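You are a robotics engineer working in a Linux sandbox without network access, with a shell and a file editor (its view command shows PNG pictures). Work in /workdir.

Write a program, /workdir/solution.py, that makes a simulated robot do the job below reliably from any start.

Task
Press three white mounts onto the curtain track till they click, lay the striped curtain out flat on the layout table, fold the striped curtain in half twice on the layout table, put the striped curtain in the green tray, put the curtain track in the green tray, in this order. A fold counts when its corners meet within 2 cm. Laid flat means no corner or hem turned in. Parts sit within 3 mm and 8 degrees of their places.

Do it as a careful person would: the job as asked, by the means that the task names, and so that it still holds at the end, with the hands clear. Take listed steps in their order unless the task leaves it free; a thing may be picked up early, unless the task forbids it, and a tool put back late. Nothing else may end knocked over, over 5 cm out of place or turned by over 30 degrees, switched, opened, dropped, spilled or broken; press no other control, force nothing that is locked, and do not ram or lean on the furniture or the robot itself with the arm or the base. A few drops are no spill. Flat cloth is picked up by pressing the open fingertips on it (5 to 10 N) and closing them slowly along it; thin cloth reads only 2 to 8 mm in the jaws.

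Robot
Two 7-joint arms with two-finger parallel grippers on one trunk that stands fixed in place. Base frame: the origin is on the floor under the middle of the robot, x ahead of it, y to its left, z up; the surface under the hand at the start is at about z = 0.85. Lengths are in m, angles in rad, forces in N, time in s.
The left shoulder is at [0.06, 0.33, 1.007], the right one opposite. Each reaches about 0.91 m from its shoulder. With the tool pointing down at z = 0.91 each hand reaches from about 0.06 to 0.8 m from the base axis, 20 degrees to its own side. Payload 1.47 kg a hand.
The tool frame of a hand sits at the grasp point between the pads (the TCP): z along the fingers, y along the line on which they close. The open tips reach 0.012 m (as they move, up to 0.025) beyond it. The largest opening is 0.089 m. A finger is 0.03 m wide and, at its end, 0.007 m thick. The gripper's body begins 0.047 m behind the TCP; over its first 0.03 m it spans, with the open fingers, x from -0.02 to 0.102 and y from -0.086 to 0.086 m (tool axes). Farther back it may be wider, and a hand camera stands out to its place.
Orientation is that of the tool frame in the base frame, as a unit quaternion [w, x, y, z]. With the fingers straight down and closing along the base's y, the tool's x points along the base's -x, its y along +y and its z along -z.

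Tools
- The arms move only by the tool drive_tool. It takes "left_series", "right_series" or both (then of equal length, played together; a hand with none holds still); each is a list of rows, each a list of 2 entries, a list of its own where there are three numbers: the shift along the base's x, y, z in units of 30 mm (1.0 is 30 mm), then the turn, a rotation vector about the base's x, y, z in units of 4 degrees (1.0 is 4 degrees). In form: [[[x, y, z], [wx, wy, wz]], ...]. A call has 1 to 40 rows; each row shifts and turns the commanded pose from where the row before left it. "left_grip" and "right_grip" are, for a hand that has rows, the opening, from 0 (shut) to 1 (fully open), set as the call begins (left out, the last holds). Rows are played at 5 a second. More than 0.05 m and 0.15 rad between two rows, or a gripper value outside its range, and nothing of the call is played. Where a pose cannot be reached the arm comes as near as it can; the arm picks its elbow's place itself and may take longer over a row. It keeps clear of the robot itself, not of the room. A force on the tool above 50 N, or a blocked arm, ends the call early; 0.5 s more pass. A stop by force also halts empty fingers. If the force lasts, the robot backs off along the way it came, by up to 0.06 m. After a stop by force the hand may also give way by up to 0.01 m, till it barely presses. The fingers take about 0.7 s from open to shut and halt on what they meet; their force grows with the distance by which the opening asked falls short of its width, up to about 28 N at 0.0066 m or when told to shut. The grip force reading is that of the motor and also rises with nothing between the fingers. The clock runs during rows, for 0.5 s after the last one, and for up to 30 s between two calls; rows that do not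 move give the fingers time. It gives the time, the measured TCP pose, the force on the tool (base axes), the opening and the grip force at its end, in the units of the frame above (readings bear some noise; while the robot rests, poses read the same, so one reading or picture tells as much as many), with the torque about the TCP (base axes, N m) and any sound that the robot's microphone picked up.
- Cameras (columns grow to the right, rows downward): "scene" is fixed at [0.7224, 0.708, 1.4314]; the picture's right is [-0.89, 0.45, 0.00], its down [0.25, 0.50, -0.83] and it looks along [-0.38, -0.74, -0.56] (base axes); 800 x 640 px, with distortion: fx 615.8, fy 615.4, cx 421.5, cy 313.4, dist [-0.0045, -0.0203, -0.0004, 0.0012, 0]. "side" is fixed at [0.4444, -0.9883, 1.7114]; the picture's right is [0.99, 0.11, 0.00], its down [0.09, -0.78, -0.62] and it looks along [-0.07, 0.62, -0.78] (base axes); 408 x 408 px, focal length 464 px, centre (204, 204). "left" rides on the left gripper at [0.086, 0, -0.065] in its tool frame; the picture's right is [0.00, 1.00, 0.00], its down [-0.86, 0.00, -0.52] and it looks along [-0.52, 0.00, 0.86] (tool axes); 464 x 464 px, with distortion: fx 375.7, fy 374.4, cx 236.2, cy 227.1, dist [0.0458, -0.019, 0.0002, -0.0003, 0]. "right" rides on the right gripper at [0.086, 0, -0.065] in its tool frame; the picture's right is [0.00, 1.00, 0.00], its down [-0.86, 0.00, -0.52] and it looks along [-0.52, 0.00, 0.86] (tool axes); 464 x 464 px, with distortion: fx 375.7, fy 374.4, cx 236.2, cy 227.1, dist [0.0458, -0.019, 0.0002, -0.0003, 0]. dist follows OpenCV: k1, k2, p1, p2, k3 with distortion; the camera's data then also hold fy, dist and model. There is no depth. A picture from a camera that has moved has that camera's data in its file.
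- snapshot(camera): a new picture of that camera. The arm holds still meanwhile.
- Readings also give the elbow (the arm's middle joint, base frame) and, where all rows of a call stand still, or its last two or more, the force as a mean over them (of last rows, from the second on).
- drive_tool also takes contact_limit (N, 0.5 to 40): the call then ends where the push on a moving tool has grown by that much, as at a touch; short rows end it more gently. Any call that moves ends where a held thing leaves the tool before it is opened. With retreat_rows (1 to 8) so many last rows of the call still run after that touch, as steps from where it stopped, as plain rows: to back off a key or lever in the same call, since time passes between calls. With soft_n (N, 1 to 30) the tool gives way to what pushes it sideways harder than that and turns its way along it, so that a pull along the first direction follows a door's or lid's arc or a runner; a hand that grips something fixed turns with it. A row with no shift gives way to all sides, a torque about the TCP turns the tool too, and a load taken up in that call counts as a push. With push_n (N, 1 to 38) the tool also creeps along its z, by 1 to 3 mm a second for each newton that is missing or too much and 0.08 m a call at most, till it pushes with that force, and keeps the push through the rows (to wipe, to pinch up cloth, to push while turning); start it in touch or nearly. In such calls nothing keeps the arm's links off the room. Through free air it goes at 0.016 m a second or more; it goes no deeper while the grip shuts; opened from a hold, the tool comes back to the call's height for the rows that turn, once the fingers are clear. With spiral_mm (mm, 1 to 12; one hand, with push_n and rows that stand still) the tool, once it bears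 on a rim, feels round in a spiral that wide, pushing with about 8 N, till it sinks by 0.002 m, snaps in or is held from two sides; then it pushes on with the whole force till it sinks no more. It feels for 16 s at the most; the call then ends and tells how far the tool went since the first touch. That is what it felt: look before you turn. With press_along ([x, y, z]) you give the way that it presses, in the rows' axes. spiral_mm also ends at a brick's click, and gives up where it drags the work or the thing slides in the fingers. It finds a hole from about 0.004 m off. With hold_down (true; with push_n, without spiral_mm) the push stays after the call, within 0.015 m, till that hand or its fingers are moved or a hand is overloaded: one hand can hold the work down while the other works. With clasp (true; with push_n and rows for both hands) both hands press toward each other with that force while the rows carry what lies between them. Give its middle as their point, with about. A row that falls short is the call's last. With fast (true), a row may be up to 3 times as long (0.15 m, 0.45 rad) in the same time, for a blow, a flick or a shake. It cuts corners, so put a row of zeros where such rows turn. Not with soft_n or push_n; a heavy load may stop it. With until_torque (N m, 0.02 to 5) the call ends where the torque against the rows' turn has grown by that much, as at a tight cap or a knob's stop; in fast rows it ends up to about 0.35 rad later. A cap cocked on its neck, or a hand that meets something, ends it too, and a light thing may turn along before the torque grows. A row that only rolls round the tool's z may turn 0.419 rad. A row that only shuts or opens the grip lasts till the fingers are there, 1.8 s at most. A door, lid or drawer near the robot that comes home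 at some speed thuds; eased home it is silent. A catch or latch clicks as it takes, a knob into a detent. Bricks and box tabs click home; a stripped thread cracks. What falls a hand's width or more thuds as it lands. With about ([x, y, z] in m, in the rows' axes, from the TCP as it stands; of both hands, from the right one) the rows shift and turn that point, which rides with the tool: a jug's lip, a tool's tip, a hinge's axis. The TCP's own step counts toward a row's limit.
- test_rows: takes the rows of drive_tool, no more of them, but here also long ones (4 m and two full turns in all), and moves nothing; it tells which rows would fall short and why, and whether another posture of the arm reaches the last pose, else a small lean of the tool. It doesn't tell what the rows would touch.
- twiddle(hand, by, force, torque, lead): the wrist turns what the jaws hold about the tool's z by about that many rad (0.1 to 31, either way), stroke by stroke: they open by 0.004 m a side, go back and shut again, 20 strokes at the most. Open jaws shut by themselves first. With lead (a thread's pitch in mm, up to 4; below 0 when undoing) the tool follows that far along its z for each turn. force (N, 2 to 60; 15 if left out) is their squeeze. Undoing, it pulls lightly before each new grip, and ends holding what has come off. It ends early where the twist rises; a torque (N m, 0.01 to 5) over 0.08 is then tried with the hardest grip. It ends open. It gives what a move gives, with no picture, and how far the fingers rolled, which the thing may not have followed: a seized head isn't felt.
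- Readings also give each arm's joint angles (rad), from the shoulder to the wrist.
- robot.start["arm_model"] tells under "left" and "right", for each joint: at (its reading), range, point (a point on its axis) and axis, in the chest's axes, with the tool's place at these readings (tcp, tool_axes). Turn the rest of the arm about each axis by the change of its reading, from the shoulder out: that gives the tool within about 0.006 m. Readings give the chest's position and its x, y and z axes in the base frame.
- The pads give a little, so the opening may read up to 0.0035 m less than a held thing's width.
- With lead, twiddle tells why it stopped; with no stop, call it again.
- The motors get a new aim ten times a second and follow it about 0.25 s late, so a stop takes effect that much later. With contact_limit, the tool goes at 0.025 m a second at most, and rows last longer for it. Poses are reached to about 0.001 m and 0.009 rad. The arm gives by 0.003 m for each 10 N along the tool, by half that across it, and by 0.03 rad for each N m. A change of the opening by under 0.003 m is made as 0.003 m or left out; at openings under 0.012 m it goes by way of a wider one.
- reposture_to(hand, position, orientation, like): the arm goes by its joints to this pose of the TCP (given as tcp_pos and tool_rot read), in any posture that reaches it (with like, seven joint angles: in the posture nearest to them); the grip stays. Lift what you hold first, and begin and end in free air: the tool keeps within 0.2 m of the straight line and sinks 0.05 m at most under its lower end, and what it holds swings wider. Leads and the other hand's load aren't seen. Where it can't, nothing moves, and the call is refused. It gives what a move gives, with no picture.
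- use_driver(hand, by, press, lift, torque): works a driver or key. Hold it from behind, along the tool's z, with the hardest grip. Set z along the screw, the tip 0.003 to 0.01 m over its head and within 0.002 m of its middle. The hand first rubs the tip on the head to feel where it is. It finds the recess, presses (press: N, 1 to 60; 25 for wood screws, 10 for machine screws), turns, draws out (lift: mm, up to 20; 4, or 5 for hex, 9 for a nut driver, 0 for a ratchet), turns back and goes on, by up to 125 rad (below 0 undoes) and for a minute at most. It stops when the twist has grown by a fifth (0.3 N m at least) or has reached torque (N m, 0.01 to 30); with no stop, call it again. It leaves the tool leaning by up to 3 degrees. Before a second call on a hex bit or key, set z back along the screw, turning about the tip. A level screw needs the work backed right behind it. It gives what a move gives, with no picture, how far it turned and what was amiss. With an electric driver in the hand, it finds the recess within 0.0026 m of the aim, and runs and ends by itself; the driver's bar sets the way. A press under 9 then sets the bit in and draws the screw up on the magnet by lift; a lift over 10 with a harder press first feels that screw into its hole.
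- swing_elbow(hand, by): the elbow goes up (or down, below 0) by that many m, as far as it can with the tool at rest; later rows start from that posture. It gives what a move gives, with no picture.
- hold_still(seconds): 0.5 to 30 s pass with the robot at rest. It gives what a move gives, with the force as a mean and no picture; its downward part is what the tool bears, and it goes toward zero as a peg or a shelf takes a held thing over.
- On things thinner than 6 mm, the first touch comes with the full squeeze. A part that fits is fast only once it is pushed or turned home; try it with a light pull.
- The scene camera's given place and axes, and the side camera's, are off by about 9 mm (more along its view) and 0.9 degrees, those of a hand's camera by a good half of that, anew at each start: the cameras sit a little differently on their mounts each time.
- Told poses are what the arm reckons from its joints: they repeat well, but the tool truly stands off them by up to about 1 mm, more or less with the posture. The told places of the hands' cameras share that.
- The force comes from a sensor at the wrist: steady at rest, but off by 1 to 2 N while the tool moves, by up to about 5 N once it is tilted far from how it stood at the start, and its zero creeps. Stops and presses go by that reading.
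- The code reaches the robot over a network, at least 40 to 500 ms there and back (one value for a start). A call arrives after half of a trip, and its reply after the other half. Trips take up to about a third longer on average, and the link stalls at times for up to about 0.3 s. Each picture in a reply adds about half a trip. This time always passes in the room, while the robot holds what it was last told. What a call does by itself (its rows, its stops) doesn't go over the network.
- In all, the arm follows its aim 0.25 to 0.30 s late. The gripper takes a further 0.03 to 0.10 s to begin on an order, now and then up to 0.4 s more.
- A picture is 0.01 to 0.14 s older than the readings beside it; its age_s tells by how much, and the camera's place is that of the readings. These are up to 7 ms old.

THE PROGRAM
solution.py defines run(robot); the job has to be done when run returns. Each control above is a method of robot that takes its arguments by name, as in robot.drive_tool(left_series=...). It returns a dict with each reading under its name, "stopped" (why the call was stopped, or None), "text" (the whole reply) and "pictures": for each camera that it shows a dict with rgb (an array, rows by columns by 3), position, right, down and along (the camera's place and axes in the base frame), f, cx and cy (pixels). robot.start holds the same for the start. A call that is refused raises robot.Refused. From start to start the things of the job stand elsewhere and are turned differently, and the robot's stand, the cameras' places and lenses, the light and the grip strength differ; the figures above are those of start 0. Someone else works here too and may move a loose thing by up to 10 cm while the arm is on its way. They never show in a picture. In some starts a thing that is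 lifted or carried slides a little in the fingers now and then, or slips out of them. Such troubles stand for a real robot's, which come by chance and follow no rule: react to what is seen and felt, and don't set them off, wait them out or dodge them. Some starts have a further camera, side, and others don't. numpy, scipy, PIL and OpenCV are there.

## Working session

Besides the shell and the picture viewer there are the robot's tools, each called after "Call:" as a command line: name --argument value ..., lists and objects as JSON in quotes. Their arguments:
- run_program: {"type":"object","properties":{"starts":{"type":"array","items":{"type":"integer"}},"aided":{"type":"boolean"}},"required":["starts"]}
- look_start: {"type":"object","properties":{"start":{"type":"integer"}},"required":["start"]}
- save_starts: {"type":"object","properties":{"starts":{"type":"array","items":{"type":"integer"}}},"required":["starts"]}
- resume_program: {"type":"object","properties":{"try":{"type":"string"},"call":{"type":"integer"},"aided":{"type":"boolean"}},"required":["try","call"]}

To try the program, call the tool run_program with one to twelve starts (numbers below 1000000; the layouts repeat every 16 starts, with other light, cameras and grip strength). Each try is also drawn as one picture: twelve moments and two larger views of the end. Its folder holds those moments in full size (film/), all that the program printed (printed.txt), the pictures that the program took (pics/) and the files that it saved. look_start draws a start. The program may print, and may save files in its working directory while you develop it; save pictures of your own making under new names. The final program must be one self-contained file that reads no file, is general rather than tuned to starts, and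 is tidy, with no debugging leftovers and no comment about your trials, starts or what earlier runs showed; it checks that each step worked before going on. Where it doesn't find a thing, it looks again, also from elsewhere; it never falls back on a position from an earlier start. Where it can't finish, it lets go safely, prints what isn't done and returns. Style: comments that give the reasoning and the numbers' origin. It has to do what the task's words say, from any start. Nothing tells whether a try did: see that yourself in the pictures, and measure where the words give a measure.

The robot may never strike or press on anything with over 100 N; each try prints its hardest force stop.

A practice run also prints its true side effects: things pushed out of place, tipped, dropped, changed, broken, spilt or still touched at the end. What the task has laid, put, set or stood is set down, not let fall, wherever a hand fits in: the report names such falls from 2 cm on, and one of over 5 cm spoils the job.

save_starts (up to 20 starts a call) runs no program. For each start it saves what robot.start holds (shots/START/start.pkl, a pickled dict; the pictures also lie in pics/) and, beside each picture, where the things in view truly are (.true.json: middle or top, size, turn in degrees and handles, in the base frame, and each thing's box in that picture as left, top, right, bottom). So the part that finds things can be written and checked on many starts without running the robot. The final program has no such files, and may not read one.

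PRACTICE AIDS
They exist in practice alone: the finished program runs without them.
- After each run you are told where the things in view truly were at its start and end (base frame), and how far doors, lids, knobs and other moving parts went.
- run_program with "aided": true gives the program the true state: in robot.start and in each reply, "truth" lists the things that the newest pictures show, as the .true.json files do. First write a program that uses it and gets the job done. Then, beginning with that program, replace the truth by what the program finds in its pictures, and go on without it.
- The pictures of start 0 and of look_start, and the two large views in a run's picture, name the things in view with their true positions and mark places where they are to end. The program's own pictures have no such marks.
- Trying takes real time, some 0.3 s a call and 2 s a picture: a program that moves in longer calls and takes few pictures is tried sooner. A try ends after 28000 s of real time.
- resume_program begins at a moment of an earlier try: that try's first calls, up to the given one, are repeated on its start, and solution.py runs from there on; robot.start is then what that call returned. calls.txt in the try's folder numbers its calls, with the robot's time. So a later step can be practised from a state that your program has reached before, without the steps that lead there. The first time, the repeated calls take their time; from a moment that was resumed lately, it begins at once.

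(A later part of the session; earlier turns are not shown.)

```bash
cd /workdir; cat prog/60*
```

```text
# ---------------------------------------------------------------------------------- track and mounts

LIFT = 0.042        # clears mounts and track, yet a slip does no harm
TRACK_LIFT = 0.05   # the track's ends have to clear the tray's rim even if it sags in the jaws
JAWS = 0.042        # opening on the way down to a part: 8 mm of play a side or more
PITCHES = (0, -0.2, 0.2, -0.35, 0.35, -0.5, 0.5)    # tilting the fingers outward adds reach


def fingers(pose, opening=JAWS):
    """Points on the outline of the two fingertips."""
    return pose.drawn_back(-TIP).p[:2] + np.array(
        [side * (opening / 2 + out) * normal(unit(pose.yaw)) + along * FINGER / 2 * unit(pose.yaw)
         for side in (-1, 1) for out in (-0.006, 0.008) for along in (-1, 0, 1)])


class Scene:
    """Track, mounts and free room, as one survey shows them."""

    def __init__(self, pictures, first=None, mistaken=()):
        self.table = table = Table(pictures)
        self.track = find_track(pictures, (0.55, 0.0), (0.38, 0.65))
        self.loose, self.bare = [], []
        if self.track is None:
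            return
        plan, taken = table.plan, list(mistaken)
        for number in (-1, 0, 1):
            if has_mount(pictures, self.track.stud(number)):
                taken.append(self.track.stud(number))
            else:
                self.bare.append(number)
        for picture in pictures:
            for xy in find_mounts([picture], picture.position, 0.34):
                if all(norm(xy - other) > 0.015 for other in taken) and self.track.distance(xy) > 0.013 \
                        and xy[0] > table.edge:
                    taken.append(xy)
                    self.loose.append(Mount.resting(xy))
        away = lambda spots: np.min([norm(plan.xy - xy) for xy in spots], 0, initial=1) > 0.026
        cloth = (table.to_curtain == 0) | ((table.to_curtain < 0.035) & ~plan.wood & plan.seen & away(taken))
        self.to_cloth = plan.distance(cloth) - plan.distance(~cloth)
        # Whatever else is white before anything has been touched is paint.
        self.paint = first.paint if first else \
            (plan.grey > 0.3) & away(taken) & (self.track.distance(plan.xy) > 0.02)
        if len(self.loose) < len(self.bare):
            unknown = (plan.grey > 0.5) & ~self.misleading(plan.xy, plan.xy) & away(taken) \
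                & (table.clearance > 0.01) & (self.to_cloth > 0) & (plan.xy[..., 0] > table.edge)
            self.loose += self.toppled(pictures, plan.blurred(unknown, 0.006) > 0.3)

    def painted(self, xy):
        return self.table.plan.sample(self.paint, xy) > 0.5

    def misleading(self, ground, xy):
        return self.painted(ground) | (self.table.plan.sample(self.to_cloth, xy) < -0.01) \
            | (self.track.distance(xy) < TRACK_WIDTH / 2 + 0.001)

    def toppled(self, pictures, unknown):
        """As many mounts as are missing, from among the white patches that nothing explains."""
        fits = []
        for index in cv2.connectedComponentsWithStats(unknown.astype(np.uint8))[3][1:]:
            xy = self.table.plan.place(index[::-1])
            fits.append(max((inspect_mount(picture, xy, self.misleading) for picture in pictures
                             if abs(picture.position[1] - xy[1]) < 0.27),
                            key=lambda fit: fit[0], default=(0, None)))
        fits.sort(key=lambda fit: -fit[0])
        return [mount for score, mount in fits[:len(self.bare) - len(self.loose)] if score > 0.52]

    def room(self, points, mount=None, track=True):
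        """The least distance of the points from anything but that mount (and the track)."""
        gaps = [self.table.room(points), self.table.plan.sample(self.to_cloth, points).min()]
        gaps += [norm(points - other.head[:2]).min() - (0.013 if other.upright() else 0.02)
                 for other in self.loose if other is not mount]
        if track:
            gaps.append(self.track.distance(points).min() - TRACK_WIDTH / 2 - 0.002)
        return min(gaps)

    def way(self, start, end):
        """A point by way of which something carried low gets round the curtain."""
        def cost(via):
            line = np.concatenate([np.linspace(start, via, 20), np.linspace(via, end, 20)])
            gap = self.table.plan.sample(self.to_cloth, line)
            return norm(via - start) + norm(end - via) + np.maximum(0.06 - gap, 0).sum()
        return min([(start + end) / 2] + grid(np.arange(0.4, 0.65, 0.04), np.arange(-0.2, 0.4, 0.04)),
                   key=cost)


class TrackWork:
    """Everything that is done with the track and its mounts."""

    def __init__(self, arms):
        self.arms = arms
        self.first = None       # the scene before anything was touched
        self.mistaken = []      # spots that looked like a mount only from afar
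        self.misses = 0         # grasps in a row that failed; the next is then made another way

    def survey(self):
        """A scene with the track and all three mounts in it, or as many as can be found."""
        scenes = []
        for attempt in range(3):
            scene = Scene(self.arms.survey(attempt), self.first, self.mistaken)
            if scene.track:
                self.first = self.first or scene
                scenes.append(scene)
                if len(scene.loose) >= len(scene.bare):
                    break
        if not scenes:
            raise GiveUp('the track is nowhere to be seen')
        return max(scenes, key=lambda scene: len(scene.loose) - len(scene.bare))

    def fit_mounts(self):
        for _ in range(24):
            scene = self.survey()
            if not scene.bare and self.arms.clicks >= 3:
                return scene
            if not self.workable(scene.track):
                self.move_track(scene, self.work_place(scene))
            elif not scene.bare:
                self.press_all(scene.track)
            elif scene.loose:
                self.fit_one(scene)
            elif self.mistaken:
                self.mistaken = []
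            else:
                CurtainWork(self.arms, scene.table).pull_aside(scene.track)     # it may hide a mount
        raise GiveUp('not all mounts have clicked')

    @staticmethod
    def workable(track, spare=0.008):
        """Whether either hand gets above every stud with its fingers upright."""
        return all(reach_room(hand, Pose(at_height(track.stud(number), 0.93), 0)) > spare
                   for hand in HANDS for number in (-1, 1))

    def work_place(self, scene):
        places = [Track(xy, angle) for xy in grid(np.arange(0.38, 0.6, 0.02), np.arange(-0.12, 0.1, 0.03))
                  for angle in np.arange(0, PI, PI / 12)]
        return max((place for place in places if self.workable(place, 0.02)),
                   key=lambda place: min(scene.room(place.outline(), track=False), 0.06)
                   - 0.01 * norm(place.centre - scene.track.centre))

    def choose(self, ways, what):
        """The cheapest of these ways, or after misses one further down the list."""
        ways = sorted(ways, key=lambda way: way[0])
        if not ways:
            raise GiveUp(f'{what} is out of reach')
        return ways[3 * self.misses % len(ways)]

    # -- carrying

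    def take(self, hand, pose, width, opening=JAWS):
        """Go down round a part and shut the jaws; True if they hold something of that width.
        Cloth that is caught with it does not show in the width, but pulls at the hand."""
        arms = self.arms
        arms.settle({hand: pose.drawn_back(0.035)}, 0.001)
        if not arms.move({hand: pose}, opening, contact_limit=6):
            arms.stay([hand], 0, rest=2)
            if arms.holds(hand, width - 0.002, width + 0.001) and norm(arms.force(hand)[:2]) < 7:
                self.misses = 0
                return True
        self.misses += 1
        self.let_go(hand)
        return False

    def carry(self, hand, path, width):
        """False if the part has slipped out on the way."""
        self.arms.move({hand: path}, step=0.03, rest=1)
        return self.arms.holds(hand, width - 0.003, width + 0.003)

    def put_down(self, hand, pose):
        """Lower what the hand holds till it stands, let go and lift the hand clear."""
        self.arms.move({hand: pose.up(0.012)})
        self.arms.move({hand: pose.up(-0.008)}, contact_limit=4)
        self.let_go(hand)

    def let_go(self, hand):
        self.arms.stay([hand], min(self.arms.width(hand) + 0.014, JAWS))
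        self.arms.move({hand: self.arms.pose(hand).drawn_back(0.05)})

    # -- the track

    @staticmethod
    def track_grasp(centre, offset, yaw, pitch, roll=0.0):
        """A pose across the track, with the lowest corner of a fingertip 3 mm above the table."""
        tip = at_height(centre + offset * unit(yaw), TABLE + 0.0035 + FINGER / 2 * abs(pitch) + 0.016 * abs(roll))
        return Pose(tip, yaw, pitch * unit(yaw) + roll * normal(unit(yaw))).drawn_back(TIP)

    def track_grasps(self, scene, place, floor, detour):
        """All ways (cost, hand, yaw, offset, pitch, roll, pose at the end) to move the track there."""
        # Clear of the studs, and as near the middle as may be, so that it hangs level.
        offsets = [way * offset for offset in (0.038, 0.075, 0.146) for way in (-1, 1)]
        yaws = (scene.track.angle, scene.track.angle + PI)
        for hand, yaw, offset, pitch, roll in product(HANDS, yaws, offsets, PITCHES, (0, -0.15, 0.15)):
            grasp = legal(hand, self.track_grasp(scene.track.centre, offset, yaw, pitch, roll))
            for turned in (place.angle, place.angle + PI):
                end = legal(hand, self.track_grasp(place.centre, offset, turned, pitch).up(floor - TABLE))
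                if feasible(hand, grasp.up(LIFT), end.up(LIFT), end.up(LIFT).shifted(detour)):
                    cramped = max(0.01 - scene.room(fingers(grasp), track=False), 0)
                    cost = 10 * abs(offset) + abs(pitch) + 5 * abs(roll) + 100 * cramped \
                        + 0.1 * abs(end.yaw - grasp.yaw)
                    yield cost, hand, yaw, offset, pitch, roll, end

    def move_track(self, scene, place, floor=TABLE, detour=(0, 0)):
        """Try once to move the track to a place, coming in from `detour` off it. The next look
        tells whether that worked."""
        arms = self.arms
        _, hand, yaw, offset, pitch, roll, end = self.choose(
            self.track_grasps(scene, place, floor, detour), 'the track')
        grasp = legal(hand, self.track_grasp(scene.track.centre, offset, yaw, pitch, roll))
        arms.travel({hand: grasp.drawn_back(0.08)}, JAWS)
        guess = Track(scene.track.centre + np.clip(offset, -0.075, 0.075) * unit(yaw), yaw)
        stretch = fit_track_edges([arms.look(hand)], guess, 0.022)
        if stretch is None:
            self.misses += 1
            return
        grasp = grasp.at(grasp.p + at_height(stretch.centre - guess.centre, 0))
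        path = [pose.z(grasp.p[2] + TRACK_LIFT) for pose in (grasp, end.shifted(detour), end)]
        if self.take(hand, grasp, TRACK_WIDTH, 0.032 if roll else JAWS) and self.carry(hand, path, TRACK_WIDTH):
            self.put_down(hand, end)

    def park_track(self):
        """Get the finished track out of the curtain's way, beyond the tray; returns the table."""
        for _ in range(8):
            scene = self.fit_mounts()
            if scene.track.outline()[:, 1].max() < -0.23:
                return scene.table
            places = [Track(xy, angle) for xy in grid(np.arange(0.5, 0.75, 0.01), (-0.41,))
                      for angle in (PI / 2 - 0.2, PI / 2, PI / 2 + 0.2)]
            place = max(places, key=lambda place: min(scene.room(place.outline(), track=False), 0.06)
                        - 0.01 * place.centre[0])
            self.move_track(scene, place, detour=(-0.045, 0.28))       # round the tray's corner
        raise GiveUp('the track could not be moved out of the way')

    def into_tray(self, tray):
        """Lay the track along the left wall of the tray, beside the curtain."""
        place = Track(tray.across(0.094), tray.angle)
        for _ in range(8):
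            scene = Scene(look_at_tray(self.arms), self.first)
            if scene.track is None:
                scene = self.survey()
            if tray.holds(scene.track.outline()):
                return
            self.move_track(scene, place, TRAY_FLOOR)
        raise GiveUp('the track is not in the tray')

    # -- mounts

    @staticmethod
    def mount_grasps(scene, mounts):
        """All ways (cost, hand, mount, yaw, pitch, shift, room for the fingers) to take one of these."""
        for mount in mounts:
            yaws, pitches, shifts, best = np.arange(0, 2 * PI, PI / 12), PITCHES, (0, -0.008, 0.008), 0
            if mount.on_side():     # the fingers should point at its foot, to be tilted back later
                yaws, shifts, best = (heading(-mount.axis), heading(mount.axis)), (0,), 0.35
            elif not mount.upright():
                pitches, shifts, best = (0.2,), (0,), 0.2
            for yaw, pitch, shift in product(yaws, pitches, shifts):
                pose = mount.grasp(yaw, pitch, shift)
                room = scene.room(fingers(pose), mount)
                for hand in HANDS:
                    if feasible(hand, pose.up(LIFT)):
                        cost = 2 * abs(pitch - best) + 40 * abs(shift) + 100 * max(0.012 - room, 0) \
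                            + norm(mount.head[:2] - SHOULDER[hand][:2]) - 0.1 * yaw_room(hand, pose) \
                            + 5 * (mount.axis[:2] @ unit(yaw) > 0.5)
                        yield cost, hand, mount, yaw, pitch, shift, room

    def fit_one(self, scene):
        """Try once to fit a mount, or first to stand it where it can be taken upright."""
        arms, mounts = self.arms, scene.loose
        for _ in range(3):
            ways = list(self.mount_grasps(scene, mounts))
            if not ways:
                return self.fetch(mounts[0])
            _, hand, mount, yaw, pitch, shift, room = self.choose(ways, 'a mount')
            if room < 0.002 and scene.track.distance(mount.head[:2]) < 0.045:
                return self.move_track(scene, self.work_place(scene))
            arms.travel({hand: mount.grasp(yaw, pitch, shift).drawn_back(0.055)}, JAWS)
            score, seen = inspect_mount(arms.look(hand), mount.head, scene.misleading)
            if score < 0.5:
                return self.mistaken.append(mount.head[:2])
            if seen.axis @ mount.axis > 0.9:
                break
            scene.loose[scene.loose.index(mount)], mounts = seen, [seen]
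        else:
            return None
        if seen.on_side():
            yaw += wrap(heading(seen.axis) - heading(mount.axis))
        if not self.take(hand, legal(hand, seen.grasp(yaw, pitch, shift)), MOUNT_HEAD):
            return None
        mount.head, mount.axis, grasp = seen.head, seen.axis, arms.pose(hand)
        if not (seen.upright() and pitch == 0 and self.seat(scene, hand, mount, grasp)) \
                and arms.holds(hand, MOUNT_HEAD - 0.004, MOUNT_HEAD + 0.004):
            self.stand_mount(scene, hand, mount, grasp)
        return None

    def fetch(self, mount):
        """Slide a mount that has rolled far off nearer, with the fingers slanted outward."""
        arms, hand = self.arms, 'left' if mount.head[1] > 0 else 'right'
        yaw = azimuth(hand, mount.head) + PI
        grasps = [legal(hand, mount.grasp(yaw, -pitch)) for pitch in np.arange(0.3, 1.05, 0.1)]
        grasp = next((grasp for grasp in grasps if feasible(hand, grasp)), None)
        if grasp is None:
            raise GiveUp('a mount is out of reach')
        arms.travel({hand: grasp.drawn_back(0.07)}, 0.06)
        arms.move({hand: grasp}, contact_limit=6)
        arms.stay([hand], 0, rest=2)
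        if arms.holds(hand, 0.012, 0.035):
            arms.move({hand: grasp.shifted(0.12 * unit(yaw))}, contact_limit=6)
        self.let_go(hand)

    def stand_mount(self, scene, hand, mount, grasp):
        """Set the held mount on a free spot where it is easy to take. One that has toppled is
        tilted back by 1 rad or more on the way, and drops onto its foot (or side) from there."""
        here = self.arms.pose(hand)
        behind = np.array([0, 0] if mount.upright() else [0, 0.05, 0.1])[:, None]   # room for the hand
        spot = max(grid(np.arange(0.5, 0.68, 0.02), np.arange(-0.1, 0.3, 0.02) * SIDE[hand]),
                   key=lambda xy: min(scene.room(xy - behind * unit(azimuth(hand, xy)), mount), 0.06)
                   + min(reach_room(hand, Pose(at_height(xy, 0.93), 0)), 0.04)
                   - 0.02 * norm(xy - here.p[:2]) - 0.03 * scene.painted(ring(xy, 0.015)).mean())
        end = here.at(at_height(spot, grasp.p[2]))
        if mount.axis[:2] @ unit(grasp.yaw) > 0.5:      # could only be taken the wrong way round
            end = replace(end, yaw=azimuth(hand, spot) + SIDE[hand] * PI / 2)
        elif not mount.upright():
            pitch = max(grasp.lean @ unit(grasp.yaw) - ON_SIDE, -1.0)
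            end = pitched(Mount.resting(spot).head, azimuth(hand, spot) + PI, pitch, norm(mount.head - grasp.p))
        end = legal(hand, end)
        if self.carry(hand, [here.z(grasp.p[2] + LIFT), end.up(LIFT)], MOUNT_HEAD):
            self.put_down(hand, end)

    def seat(self, scene, hand, mount, grasp):
        """Put the held mount on a bare stud and press it; False if the hand still has it."""
        arms, track = self.arms, scene.track
        # The jaws centre the mount between them; along their width it stays where it stood.
        offset = (grasp.p - mount.head)[:2] @ unit(grasp.yaw)
        below_tcp = grasp.p[2] - TABLE - MOUNT_HEIGHT
        dot = find_held_mount(arms.look(hand), below_tcp, abs(offset) + 0.005)
        # Hover across the track and 25 mm past the stud, so that the camera sees it.
        hovers = [(number, legal(hand, Pose(at_height(track.stud(number) + (0.025 + offset) * unit(yaw),
                                                      grasp.p[2] + LIFT), yaw)))
                  for number in scene.bare for yaw in (track.angle - PI / 2, track.angle + PI / 2)]
        number, hover = max(hovers, key=lambda way: min(yaw_room(hand, way[1]), 0.8)
                            + min(reach_room(hand, way[1]), 0.02) * 30
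                            - 0.05 * abs(way[1].yaw - grasp.yaw))
        via = grasp.toward(hover, 0.5).at(at_height(scene.way(grasp.p[:2], hover.p[:2]), hover.p[2]))
        if not (self.carry(hand, [grasp.up(LIFT), via, hover], MOUNT_HEAD) and arms.settle({hand: hover}, 0.003)):
            return False
        picture = arms.look(hand)
        stud, dot_now = find_stud(picture, track, number), find_held_mount(picture, below_tcp, 0.02)
        # If the mount has slid in the jaws, one picture cannot tell which way.
        slid = dot is not None and (dot_now is None or norm(dot_now - dot) > 0.0035)
        if stud is None or slid:
            return False
        home = hover.at(at_height(stud + offset * unit(hover.yaw), grasp.p[2] + TRACK_TOP - TABLE))
        start = home.up(STUD_HEIGHT + 0.003)
        if not self.carry(hand, [home.z(hover.p[2]), start], MOUNT_HEAD) or arms.force(hand)[2] > 5:
            return False
        arms.settle({hand: start}, 0.0004)
        if not (arms.arrived({hand: start}, 0.0015) and self.press(hand, home)):
            return False
        self.let_go(hand)
        return True

    def press(self, hand, home):
        """Press the held mount till it clicks; True if it has gone down over the stud."""
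        arms, clicks = self.arms, self.arms.clicks
        down = lambda: arms.pose(hand).p[2] < home.p[2] + 0.003
        arms.move({hand: home.up(0.001)}, contact_limit=4)
        if not down():      # it bears on the stud's top or chamfer
            arms.stay([hand], push_n=25, spiral_mm=4)
        for force in (25, 35):
            if arms.clicks == clicks and down():
                arms.stay([hand], rest=5, push_n=force)
        return arms.holds(hand, MOUNT_HEAD - 0.004, MOUNT_HEAD + 0.004) and (arms.clicks > clicks or down())

    def press_all(self, track):
        """Press the mounts that sit on the studs with shut fingertips till all have clicked."""
        arms = self.arms
        for number in (-1, 0, 1):
            if arms.clicks < 3:
                hand = 'left' if track.stud(number)[1] > 0 else 'right'
                top = Pose(at_height(track.stud(number), TRACK_TOP + MOUNT_HEIGHT + TIP), PI)
                arms.travel({hand: top.up(0.015)}, 0)
                arms.move({hand: legal(hand, top)}, contact_limit=4)
                arms.stay([hand], rest=5, push_n=30)
        arms.clicks = max(arms.clicks, 3)       # what takes 30 N without a sound is home already


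def look_at_tray(arms):
    arms.travel({'right': overhead((0.48, -0.46), 1.3)})
    return [arms.look('right')]
```

```bash
cd /workdir; cat prog/70* prog/80*
```

```text
# ---------------------------------------------------------------------------------- the curtain

PINCH_Z = TABLE + 0.029     # the fingertips are just above flat cloth
OPENING, STEER, TOW, TWIST, SIDED, SHIFT = (0.037, 0.058), 0.12, 0.024, (-0.2, 0), 1, 0.0


@dataclass
class Pinch:
    """Where the jaws end up. The inner finger stays put while the outer one comes in from the
    side `outward` and gathers an arch of cloth; with no such side both fingers move."""
    pose: Pose
    outward: np.ndarray = (0.0, 0.0)
    opening: float = 0.04
    # For a pinch at one end of an edge:
    along: np.ndarray = None        # the direction in which that edge leaves its corner
    inward: np.ndarray = None       # and that of the other edge
    corner: np.ndarray = None
    bite: tuple = (0.0007, 0.02)    # what the shut jaws should read

    @staticmethod
    def across(corner, k, deep):
        """Across a corner, for its edge k: from the bare table, or deep with both fingers on the cloth."""
        along, inward = corner.edges[k], corner.edges[1 - k]
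        outward = -(along + inward) / norm(along + inward)
        return Pinch(Pose(at_height(corner.xy - (0.058 if deep else 0.034) * outward, PINCH_Z), heading(normal(outward))),
                     outward, 0.04, along, inward, corner.xy)

    @staticmethod
    def astride(end, along, aside, opening, side=0, twist=0.0):
        """Astride a line that is to become a crease, that far from its end. If only one finger is
        to move, `side` is 1 for that on the left of `along` and -1 for the other."""
        end, yaw = end - side * opening / 2 * normal(along), heading(along) + twist
        return Pinch(Pose(at_height(end + aside * along, PINCH_Z), yaw), side * normal(unit(yaw)),
                     opening, along, normal(along), end)

    def inset(self):
        """How far the jaws are from the corner: along the edge, and into the cloth."""
        return np.linalg.solve(np.array([self.along, self.inward]).T, self.pose.p[:2] - self.corner)

    def slant(self):
        """The angle between the jaws and the edge."""
        return math.asin(min(abs(self.outward @ self.along), 1))

    def opened(self, gap):
        return self.pose.shifted(np.multiply(self.outward, gap / 2))


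@dataclass
class Edge:
    """An edge of the curtain as two hands carry it."""
    middle: np.ndarray      # between the two TCPs
    direction: float        # from the right hand to the left
    gap: float
    trail: float            # 1: the cloth lies to the left of that direction, -1: right, 0: hangs

    def moved(self, ahead, height, trail):
        """Shifted to the right of its direction, which as a rule is away from the robot, with the
        fingertips that high."""
        return replace(self, trail=trail, middle=at_height(
            self.middle[:2] - ahead * normal(unit(self.direction)), TABLE + TIP + height))


@dataclass
class Hold:
    """A way for the two hands to take an edge by its corners."""
    pinches: dict
    turns: dict         # half turns by which each hand differs from having its camera outside
    length: float       # of the edge
    drop: float         # of the cloth, from that edge to the opposite one
    cost: float

    def insets(self):
        return np.array([self.pinches[hand].inset() for hand in HANDS])

    def free(self):
        """The length of cloth that hangs from the jaws."""
        return self.drop - self.insets()[:, 1].mean()

    def gap(self):
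        return norm(self.pinches['left'].pose.p - self.pinches['right'].pose.p)

    def pose(self, hand, edge):
        """The jaws are parallel to cloth that hangs, and turn back to their slant as it trails."""
        side, pinch, across = SIDE[hand], self.pinches[hand], unit(edge.direction)
        deeper, swing = pinch.inset()[1] - self.insets()[:, 1].mean(), edge.trail * PI / 2
        offset = at_height(side * edge.gap / 2 * across + deeper * math.sin(swing) * normal(across), -deeper * math.cos(swing))
        return within_reach(hand, Pose(edge.middle + offset, edge.direction + PI * (side > 0)
                                       + side * edge.trail * pinch.slant() + PI * self.turns[hand]))

    def through(self, *edges):
        return {hand: [self.pose(hand, edge) for edge in edges] for hand in HANDS}


def collide(left, right):
    """Whether two upright hands would touch, each taken as discs round wrist, camera and links."""
    discs = [[(pose.p[:2] + along * unit(pose.yaw) + aside * normal(unit(pose.yaw)), radius)
              for along, aside, radius in ((0, 0, 0.058), (-0.075, 0, 0.033), (0, 0.05, 0.03), (0, -0.05, 0.03))]
             for pose in (left, right)]
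    return any(norm(a - b) < ra + rb for (a, ra), (b, rb) in product(*discs))


def holds(pinches, length, drop, cost=0.0):
    """The ways in which both arms can take these two pinches and then hold them side by side."""
    for pair in (dict(zip(HANDS, pinches)), dict(zip(HANDS, pinches[::-1]))):
        turn = wrap(PI / 2 - heading(pair['left'].corner - pair['right'].corner))
        taken, turns = {}, {}
        for hand, pinch in pair.items():
            # The edge has to end up running straight across to the other hand.
            hanging = Pose([0.3, 0.14 * SIDE[hand], 0.9], PI / 2 + PI * (hand == 'left'))
            change = wrap(2 * (heading(pinch.along) - pinch.pose.yaw)) / 2 + turn \
                + wrap(-SIDE[hand] * PI / 2 - heading(pinch.along) - turn)
            for extra in (PI, 0):
                start = legal(hand, replace(pinch.pose, yaw=pinch.pose.yaw + extra))
                count = round((start.yaw + change - hanging.yaw) / PI)
                end = replace(hanging, yaw=hanging.yaw + PI * count)
                if feasible(hand, start, replace(pinch, pose=start).opened(pinch.opening), end) \
                        and abs(legal(hand, end).yaw - end.yaw) < 1 and (hand not in turns or count % 2 == 0):
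                    taken[hand], turns[hand] = replace(pinch, pose=start), count
        if len(turns) == 2 and abs(turn) < 1.9 and not collide(*(pinch.pose for pinch in taken.values())):
            yield Hold(taken, turns, length, drop, cost + 0.2 * abs(turn))


class CurtainWork:
    """Laying out, folding and stowing the striped curtain."""

    def __init__(self, arms, table):
        self.arms, self.table = arms, table
        self.near = table.plan.xy[table.to_curtain == 0].mean(0)
        self.handled = False

    def look(self):
        """The curtain from above, with the hands clear of it."""
        for attempt in range(4):
            hand = 'left' if self.near[1] > -0.12 else 'right'
            self.arms.travel({hand: overhead((np.clip(self.near[0] - 0.08, 0.32, 0.46), self.near[1]), 1.33)})
            pictures = [self.arms.look(hand)]
            if not self.handled:    # the surveys do not always reach the table's edge
                self.table.edge = min(self.table.edge, Table(pictures).edge)
            cloth = Cloth(pictures, self.near, self.table)
            if not cloth.found:
                cloth = Cloth(self.arms.survey(attempt), (0.5, 0), self.table)
            if cloth.found:
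                self.near = cloth.centre
                if cloth.whole or attempt:
                    return cloth
        raise GiveUp('the curtain is nowhere to be seen')

    # -- handling cloth

    def holding(self, hands):
        return all(0.0007 < self.arms.width(hand) < 0.02 for hand in hands)

    def work_jaws(self, pinches, shares, force):
        """Open or shut the jaws in steps, pressing on the table, with the inner fingers at rest."""
        for share in shares:
            gap = share * max(pinch.opening for pinch in pinches.values())
            self.arms.move({hand: pinch.opened(gap).z(self.arms.pose(hand).p[2]) for hand, pinch in pinches.items()},
                           gap, push_n=force)

    def pinch(self, pinches, forces=(7, 10, 10)):
        """Take the cloth. A hand that gets none tries again, wider and with the next force,
        while the other holds on, for every pinch leaves a crease."""
        arms, todo = self.arms, pinches
        for hand, pinch in pinches.items():
            pinch.pose = legal(hand, pinch.pose)
        for attempt, force in enumerate(forces):
            opening = max(pinch.opening for pinch in todo.values())
            poses = {hand: pinch.opened(opening) for hand, pinch in todo.items()}
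            if attempt:
                arms.move({hand: pose.up(0.03) for hand, pose in poses.items()}, opening, rest=1)
            elif not arms.travel({hand: pose.z(0.945) for hand, pose in poses.items()}, opening):
                return False
            arms.move(poses, step=0.03)
            arms.stay(todo, rest=2, push_n=force)
            self.work_jaws(todo, (0.75, 0.5, 0.25, 0), force)
            arms.move({hand: arms.pose(hand).up(0.008) for hand in todo}, rest=2)
            todo = {hand: pinch for hand, pinch in todo.items() if not pinch.bite[0] < arms.width(hand) < pinch.bite[1]}
            if not todo:
                self.handled = True
                return True
            if attempt + 1 == len(forces):
                break
            if self.holding(todo):
                self.unpinch(todo, force)
            arms.move({hand: arms.pose(hand).up(0.03) for hand in todo})
            for pinch in todo.values():
                pinch.pose, pinch.opening = pinch.opened(-0.008), pinch.opening + 0.008
        self.unpinch(pinches, force)
        arms.rise()
        return False

    def unpinch(self, pinches, force=6.5):
        """Press on the cloth, and let the opening fingers stroke the arches flat."""
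        self.arms.move({hand: pinch.opened(0) for hand, pinch in pinches.items()})
        self.arms.stay(pinches, rest=2, push_n=force)
        self.work_jaws(pinches, (0.33, 0.67, 1), force)

    def release(self, hands):
        """Open wide, so that the arch in the jaws can spread, and lift the hands away."""
        self.arms.stay(hands, 0.06)
        self.arms.rise()

    def spread(self, hold, edge):
        """Undo the pinches of an edge that has been drawn out."""
        pinches = {}
        for hand in HANDS:
            pose = hold.pose(hand, edge).z(PINCH_Z)
            closing = normal(unit(pose.yaw))
            pinches[hand] = Pinch(pose, -closing * np.sign(edge.trail * normal(unit(edge.direction)) @ closing),
                                  hold.pinches[hand].opening / 2 + 0.04)
        self.unpinch(pinches)
        self.arms.rise()

    def lead(self, paths, **options):
        """Move the held cloth; if it slips from a hand, lower it and let go."""
        self.arms.move(paths, step=0.03, **options)
        if self.holding(paths):
            return True
        self.arms.move({hand: self.arms.pose(hand).at([0.5, self.arms.pose(hand).p[1], PINCH_Z + 0.02]) for hand in paths})
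        self.release(paths)
        return False

    def hang(self, hold, y, gap):
        """Lift the held cloth till it hangs free, just beyond the table's near edge."""
        top = Edge(np.array([self.table.edge, y, 0]), PI / 2, gap, 0).moved(-0.045, hold.free() + 0.03, 0)
        if hold.free() < 0.25:
            paths = {hand: [self.arms.pose(hand).z(top.middle[2])] for hand in HANDS}
        else:   # the arms get that high only near the robot
            paths = {hand: [self.arms.pose(hand).z(0.95), hold.pose(hand, top.moved(0.11, hold.free() - 0.03, 0))]
                     for hand in HANDS}
        self.near = np.array([self.table.edge + 0.2, y])
        return top if self.lead({hand: paths[hand] + [hold.pose(hand, top)] for hand in HANDS}, rest=2) else None

    def comb(self, hold, top, path):
        """Let the cloth's end down past the table's edge and draw it along the path. Set down on
        the top, a hem that curls the wrong way would turn under; the edge combs it out."""
        return self.lead(hold.through(top, top.moved(0, hold.free() - 0.04, 0))) and self.lead(hold.through(*path))

    # -- laying out

    def drag(self, cloth):
        """Draw the heap out by the right end of its tape, which frees the two left corners. The
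        corners that trail come to lie 0.17 m nearer and 0.13 m farther than the hand."""
        spots = [xy for xy in cloth.tape_ends() + [cloth.centre] if xy[0] > self.table.edge + 0.03
                 and reach_room('left', Pose(at_height(xy, 0.945), 0)) > 0.008]
        goal = max(grid([self.table.edge + 0.21], np.arange(-0.24, -0.165, 0.01)),
                   key=lambda xy: min(self.table.room(xy[None]), 0.06) - 0.1 * xy[1]
                   + min(reach_room('left', Pose(at_height(xy, CLEAR), 0)), 0.01))
        start = spots[0] if spots else max(cloth.outline, key=lambda xy: xy[0]) - (0.03, 0)
        if self.pinch({'left': Pinch(Pose(at_height(start, PINCH_Z), PI / 2), opening=0.035)}):
            here = self.arms.pose('left')
            if self.lead({'left': [here.z(0.905), here.at(at_height(goal, 0.905))]}):
                self.release(['left'])

    def swivel(self, cloth):
        """Give the curtain's middle half a turn under the open fingertips. Its corners follow by a
        quarter turn and stay flat, so the near edge comes to the left, where it can be taken."""
        arms, goal = self.arms, np.array([self.table.edge + 0.19, 0.04])
        hand = 'left' if cloth.centre[1] > 0 else 'right'
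        yaw = azimuth(hand, goal) + SIDE[hand] * PI
        start = Pose(at_height(cloth.centre, TABLE + 0.018), yaw + PI / 2)     # open tips reach 13 mm
        arms.travel({hand: start.z(CLEAR)})
        arms.move({hand: start})
        arms.stay([hand], rest=2, push_n=5)
        arms.move({hand: Pose(at_height(goal, arms.pose(hand).p[2]), yaw - PI / 2)}, push_n=5)
        arms.rise()
        self.near = goal

    def pull_aside(self, track):
        """Move the heap by 8 cm, to where there is most room."""
        cloth = self.look()
        shift = max(ring(0, 0.08), key=lambda shift: min(self.table.room(cloth.outline + shift),
                                                         track.distance(cloth.outline + shift).min()))
        if self.pinch({'left': Pinch(Pose(at_height(cloth.centre, PINCH_Z), PI))}):
            lifted = self.arms.pose('left').z(CLEAR)
            if self.lead({'left': [lifted, lifted.shifted(shift).z(0.92)]}):
                self.release(['left'])

    def lay_holds(self, cloth):
        """Ways to lift the curtain by an edge; a straight, short edge is the best."""
        for a, b, doubt in cloth.edges():
            short = a.taped != b.taped
            length, drop = (CLOTH_SHORT, CLOTH_LONG) if short else (CLOTH_LONG, CLOTH_SHORT)
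            pinches = [Pinch.across(a, 0, short or not a.clear), Pinch.across(b, 1, not (short and b.clear))]
            if norm(b.xy - a.xy) < length + 0.025 \
                    and self.table.room(np.array([pinch.opened(0.08).p[:2] for pinch in pinches])) > 0.01:
                for hold in holds(pinches, length, drop, doubt + (not short)):
                    if hold.pinches['right'].corner is a.xy:    # else the corners would be turned in
                        yield hold

    def lay(self, hold):
        """Draw the curtain over the table's edge and out, so that it trails flat behind."""
        arms, full = self.arms, hold.length - hold.insets()[:, 0].sum()
        top = self.pinch(hold.pinches) and self.hang(hold, 0, max(min(hold.gap(), full) - 0.012, 0.215))
        if not top:
            return False
        arms.move(hold.through(replace(top, gap=full + 0.02)), contact_limit=3)
        top.gap = (arms.pose('left').p - arms.pose('right').p)[1] - 0.004
        end = top.moved(0.1 + hold.free(), 0.02, 1)     # the corners hang 19 mm out of the jaws
        if not self.comb(hold, top, [end.moved(-0.24, 0.07, 0.5), end]):
            return False
        self.spread(hold, end)
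        return True

    def lay_flat(self):
        """The curtain lying flat, where it can be folded."""
        lays, dragged = 0, False        # lays in a row; whether the last step was a drag
        for attempt in range(14):
            cloth = self.look()
            if cloth.flaw() < 0.016 + 0.001 * attempt and self.fold_holds(cloth, 0):
                return cloth
            hold = min(self.lay_holds(cloth), key=lambda hold: hold.cost, default=None)
            # A corner that is turned in stays so if it is pinched, and only those that trail are
            # combed out. So if laying leaves a far corner in doubt, the near ones are taken next.
            if lays > 1 or lays and (hold is None or hold.cost > 0.8) or dragged and hold is None:
                self.swivel(cloth)
                lays, dragged = 0, False
            elif self.handled and hold:
                lays, dragged = lays + (1 if self.lay(hold) else 2), False
            else:
                self.drag(cloth)
                dragged = self.handled
        raise GiveUp('it does not lie flat')

    # -- folding

    @staticmethod
    def fold_holds(cloth, folds):
        """Ways to take the curtain by the line that halves its long sides."""
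        box = cloth.quadrangle()[0]
        a, b, c, d = np.roll(box, int(norm(box[1] - box[0]) < norm(box[2] - box[1])), 0)
        long, short = (b - a + c - d) / 2, (c + d - a - b) / 2
        middle, along = box.mean(0), normal(long) / norm(long)
        if folds == 0:      # a pucker near one end would mislead the outline, but not the stripes
            right, left = (cloth.between_stripes(middle + way * 0.36 * short, long / norm(long)) for way in (-1, 1))
            middle, along = (left + right) / 2, (left - right) / norm(left - right)
        length = abs(short @ along)
        # With a camera between them the hands have to be 0.175 apart.
        aside = min((length - 0.172) / 2, 0.018)
        if folds == 0:
            pinches = [Pinch.astride(middle - way * length / 2 * along, way * along, aside, OPENING[0]) for way in (1, -1)]
        else:
            along = along * np.sign(along[0])
            pinches = [Pinch.astride(middle - length / 2 * along - SHIFT * normal(along), along, aside, OPENING[1], -SIDED, TWIST[0]),
                       Pinch.astride(middle + length / 2 * along, -along, aside, OPENING[1], SIDED, TWIST[1])]
            pinches[0].bite = 0.0026, 0.006
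        return [hold for hold in holds(pinches, length, norm(long) / 2 - 0.02) if hold.turns['left'] == 0 or not folds]

    def fold(self, hold, y, turn):
        """Lift the curtain by its middle, so that the halves hang side by side, and draw it out
        flat again. No finger comes near the corners, so they lie as they hung. On the way it is
        steered to the right by `turn`."""
        arms, free = self.arms, hold.free()
        top = self.pinch(hold.pinches, (7,)) and self.hang(hold, y, hold.gap())
        if not top:
            return
        path = [top.moved(0.05, free - 0.04, 0)]
        step = 0.047 if turn else (free + 0.07) / 7
        for k, height in enumerate(np.linspace(free - 0.04, 0.014, 8)[1:]):
            bend = turn / 12 * (k < 6)
            ahead = replace(path[-1], direction=path[-1].direction - bend).moved(step, height, 0)
            path.append(replace(ahead, direction=ahead.direction - bend))
        if self.comb(hold, top, path):
            arms.stay(HANDS, 0.025)
            arms.rise()
            self.near = path[-1].moved(-free / 2, 0, 0).middle[:2]

    def well_folded(self, cloth, folds):
        return cloth.flaw(folds) < 0.05

    def fold_twice(self):
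        """Lay the curtain out and fold it, all over again if a fold goes wrong; returns the packet."""
        for _ in range(3):
            cloth = self.lay_flat()
            for folds, (y, turn) in enumerate(((0, 0), (STEER, PI / 2))):
                for _ in range(3):      # a pinch that takes nothing leaves it as it was
                    ways = self.fold_holds(cloth, folds)
                    if ways:
                        self.fold(min(ways, key=lambda hold: hold.cost), y, turn)
                    cloth = self.look()
                    if cloth.flaw(folds) > 0.04:
                        break
                if not self.well_folded(cloth, folds + 1):
                    break
            else:
                return cloth
        raise GiveUp('its corners do not meet')

    # -- stowing

    def tray(self):
        for attempt in range(3):
            pictures = look_at_tray(self.arms) + (self.arms.survey(attempt) if attempt else [])
            tray = find_tray(pictures, (0.46, -0.48))
            if tray:
                return tray
        raise GiveUp('the tray is nowhere to be seen')

    def tow(self, cloth, tray):
        """Draw the packet by the middle of its second crease over the rim and into the tray.
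        It stays low and under tension all the way; if it hung, its layers would part."""
        box = cloth.quadrangle()[0]
        sides = [(box[k - 1], box[k]) for k in range(4) if norm(box[k] - box[k - 1]) > norm(box[k - 1] - box[k - 2])]
        a, b = max(sides, key=lambda side: sum(side) @ (1, -1))
        inward = normal(b - a) / norm(b - a)
        if not self.pinch({'right': Pinch(Pose(at_height((a + b) / 2 + TOW * inward, PINCH_Z), heading(a - b)), -inward, TOW + 0.016)}):
            return
        start = self.arms.pose('right')
        way = 0.4 * norm(start.p[:2] - tray.across(0.14))
        # A Bezier curve that sets out square to the crease and comes in square to the tray's side.
        knots = np.array([start.p[:2], start.p[:2] - way * inward, tray.across(0.14 + way), tray.across(0.14)])
        points = [np.array([(1 - t) ** 3, 3 * t * (1 - t) ** 2, 3 * t * t * (1 - t), t ** 3]) @ knots
                  for t in np.linspace(0, 1, 12)[1:]] + [tray.across(v) for v in np.linspace(0.11, -0.085, 8)]
        path, tail = [], start.p[:2] + 0.1 * inward
        for xy in points:
            # The packet follows like a trailer, and the jaws turn with it.
            tail = xy + 0.1 * (tail - xy) / norm(tail - xy)
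            height = np.interp((xy - tray.centre) @ normal(unit(tray.angle)),
                               [-0.085, 0.03, 0.1, 0.17, 0.24], [0.02, 0.055, 0.085, 0.085, 0.02])
            path.append(Pose(at_height(xy, TABLE + TIP + height), start.yaw + wrap(heading(tail - xy) - heading(inward))))
        if self.lead({'right': path[:6]}) and self.lead({'right': path[6:16]}) and self.lead({'right': path[16:]}):
            self.release(['right'])
        self.near = self.arms.pose('right').p[:2] + (0, 0.08)

    def stow(self, cloth):
        """Bring the packet into the tray."""
        for _ in range(3):
            self.tow(cloth, self.tray())
            cloth = self.look()
            if self.tray().holds(cloth.outline):
                return
        raise GiveUp('it is not wholly in the tray')


# ---------------------------------------------------------------------------------- the job

def steps(arms):
    """Do the job, yielding after each of STEPS."""
    arms.calibrate()
    track = TrackWork(arms)
    track.fit_mounts()
    yield
    curtain = CurtainWork(arms, track.park_track())
    packet = curtain.fold_twice()
    yield
    curtain.stow(packet)
    yield
    track.into_tray(curtain.tray())
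    yield


STEPS = ('pressing the mounts on', 'laying out and folding the curtain',
         'putting the curtain in the tray', 'putting the track in the tray')


def run(robot):
    arms, done = Arms(robot), 0
    try:
        for _ in steps(arms):
            done += 1
        print('Done.')
    except (GiveUp, robot.Refused) as trouble:
        print(f'Not done: {STEPS[done]} ({trouble})', *STEPS[done + 1:], sep='; ')
    arms.withdraw()
```

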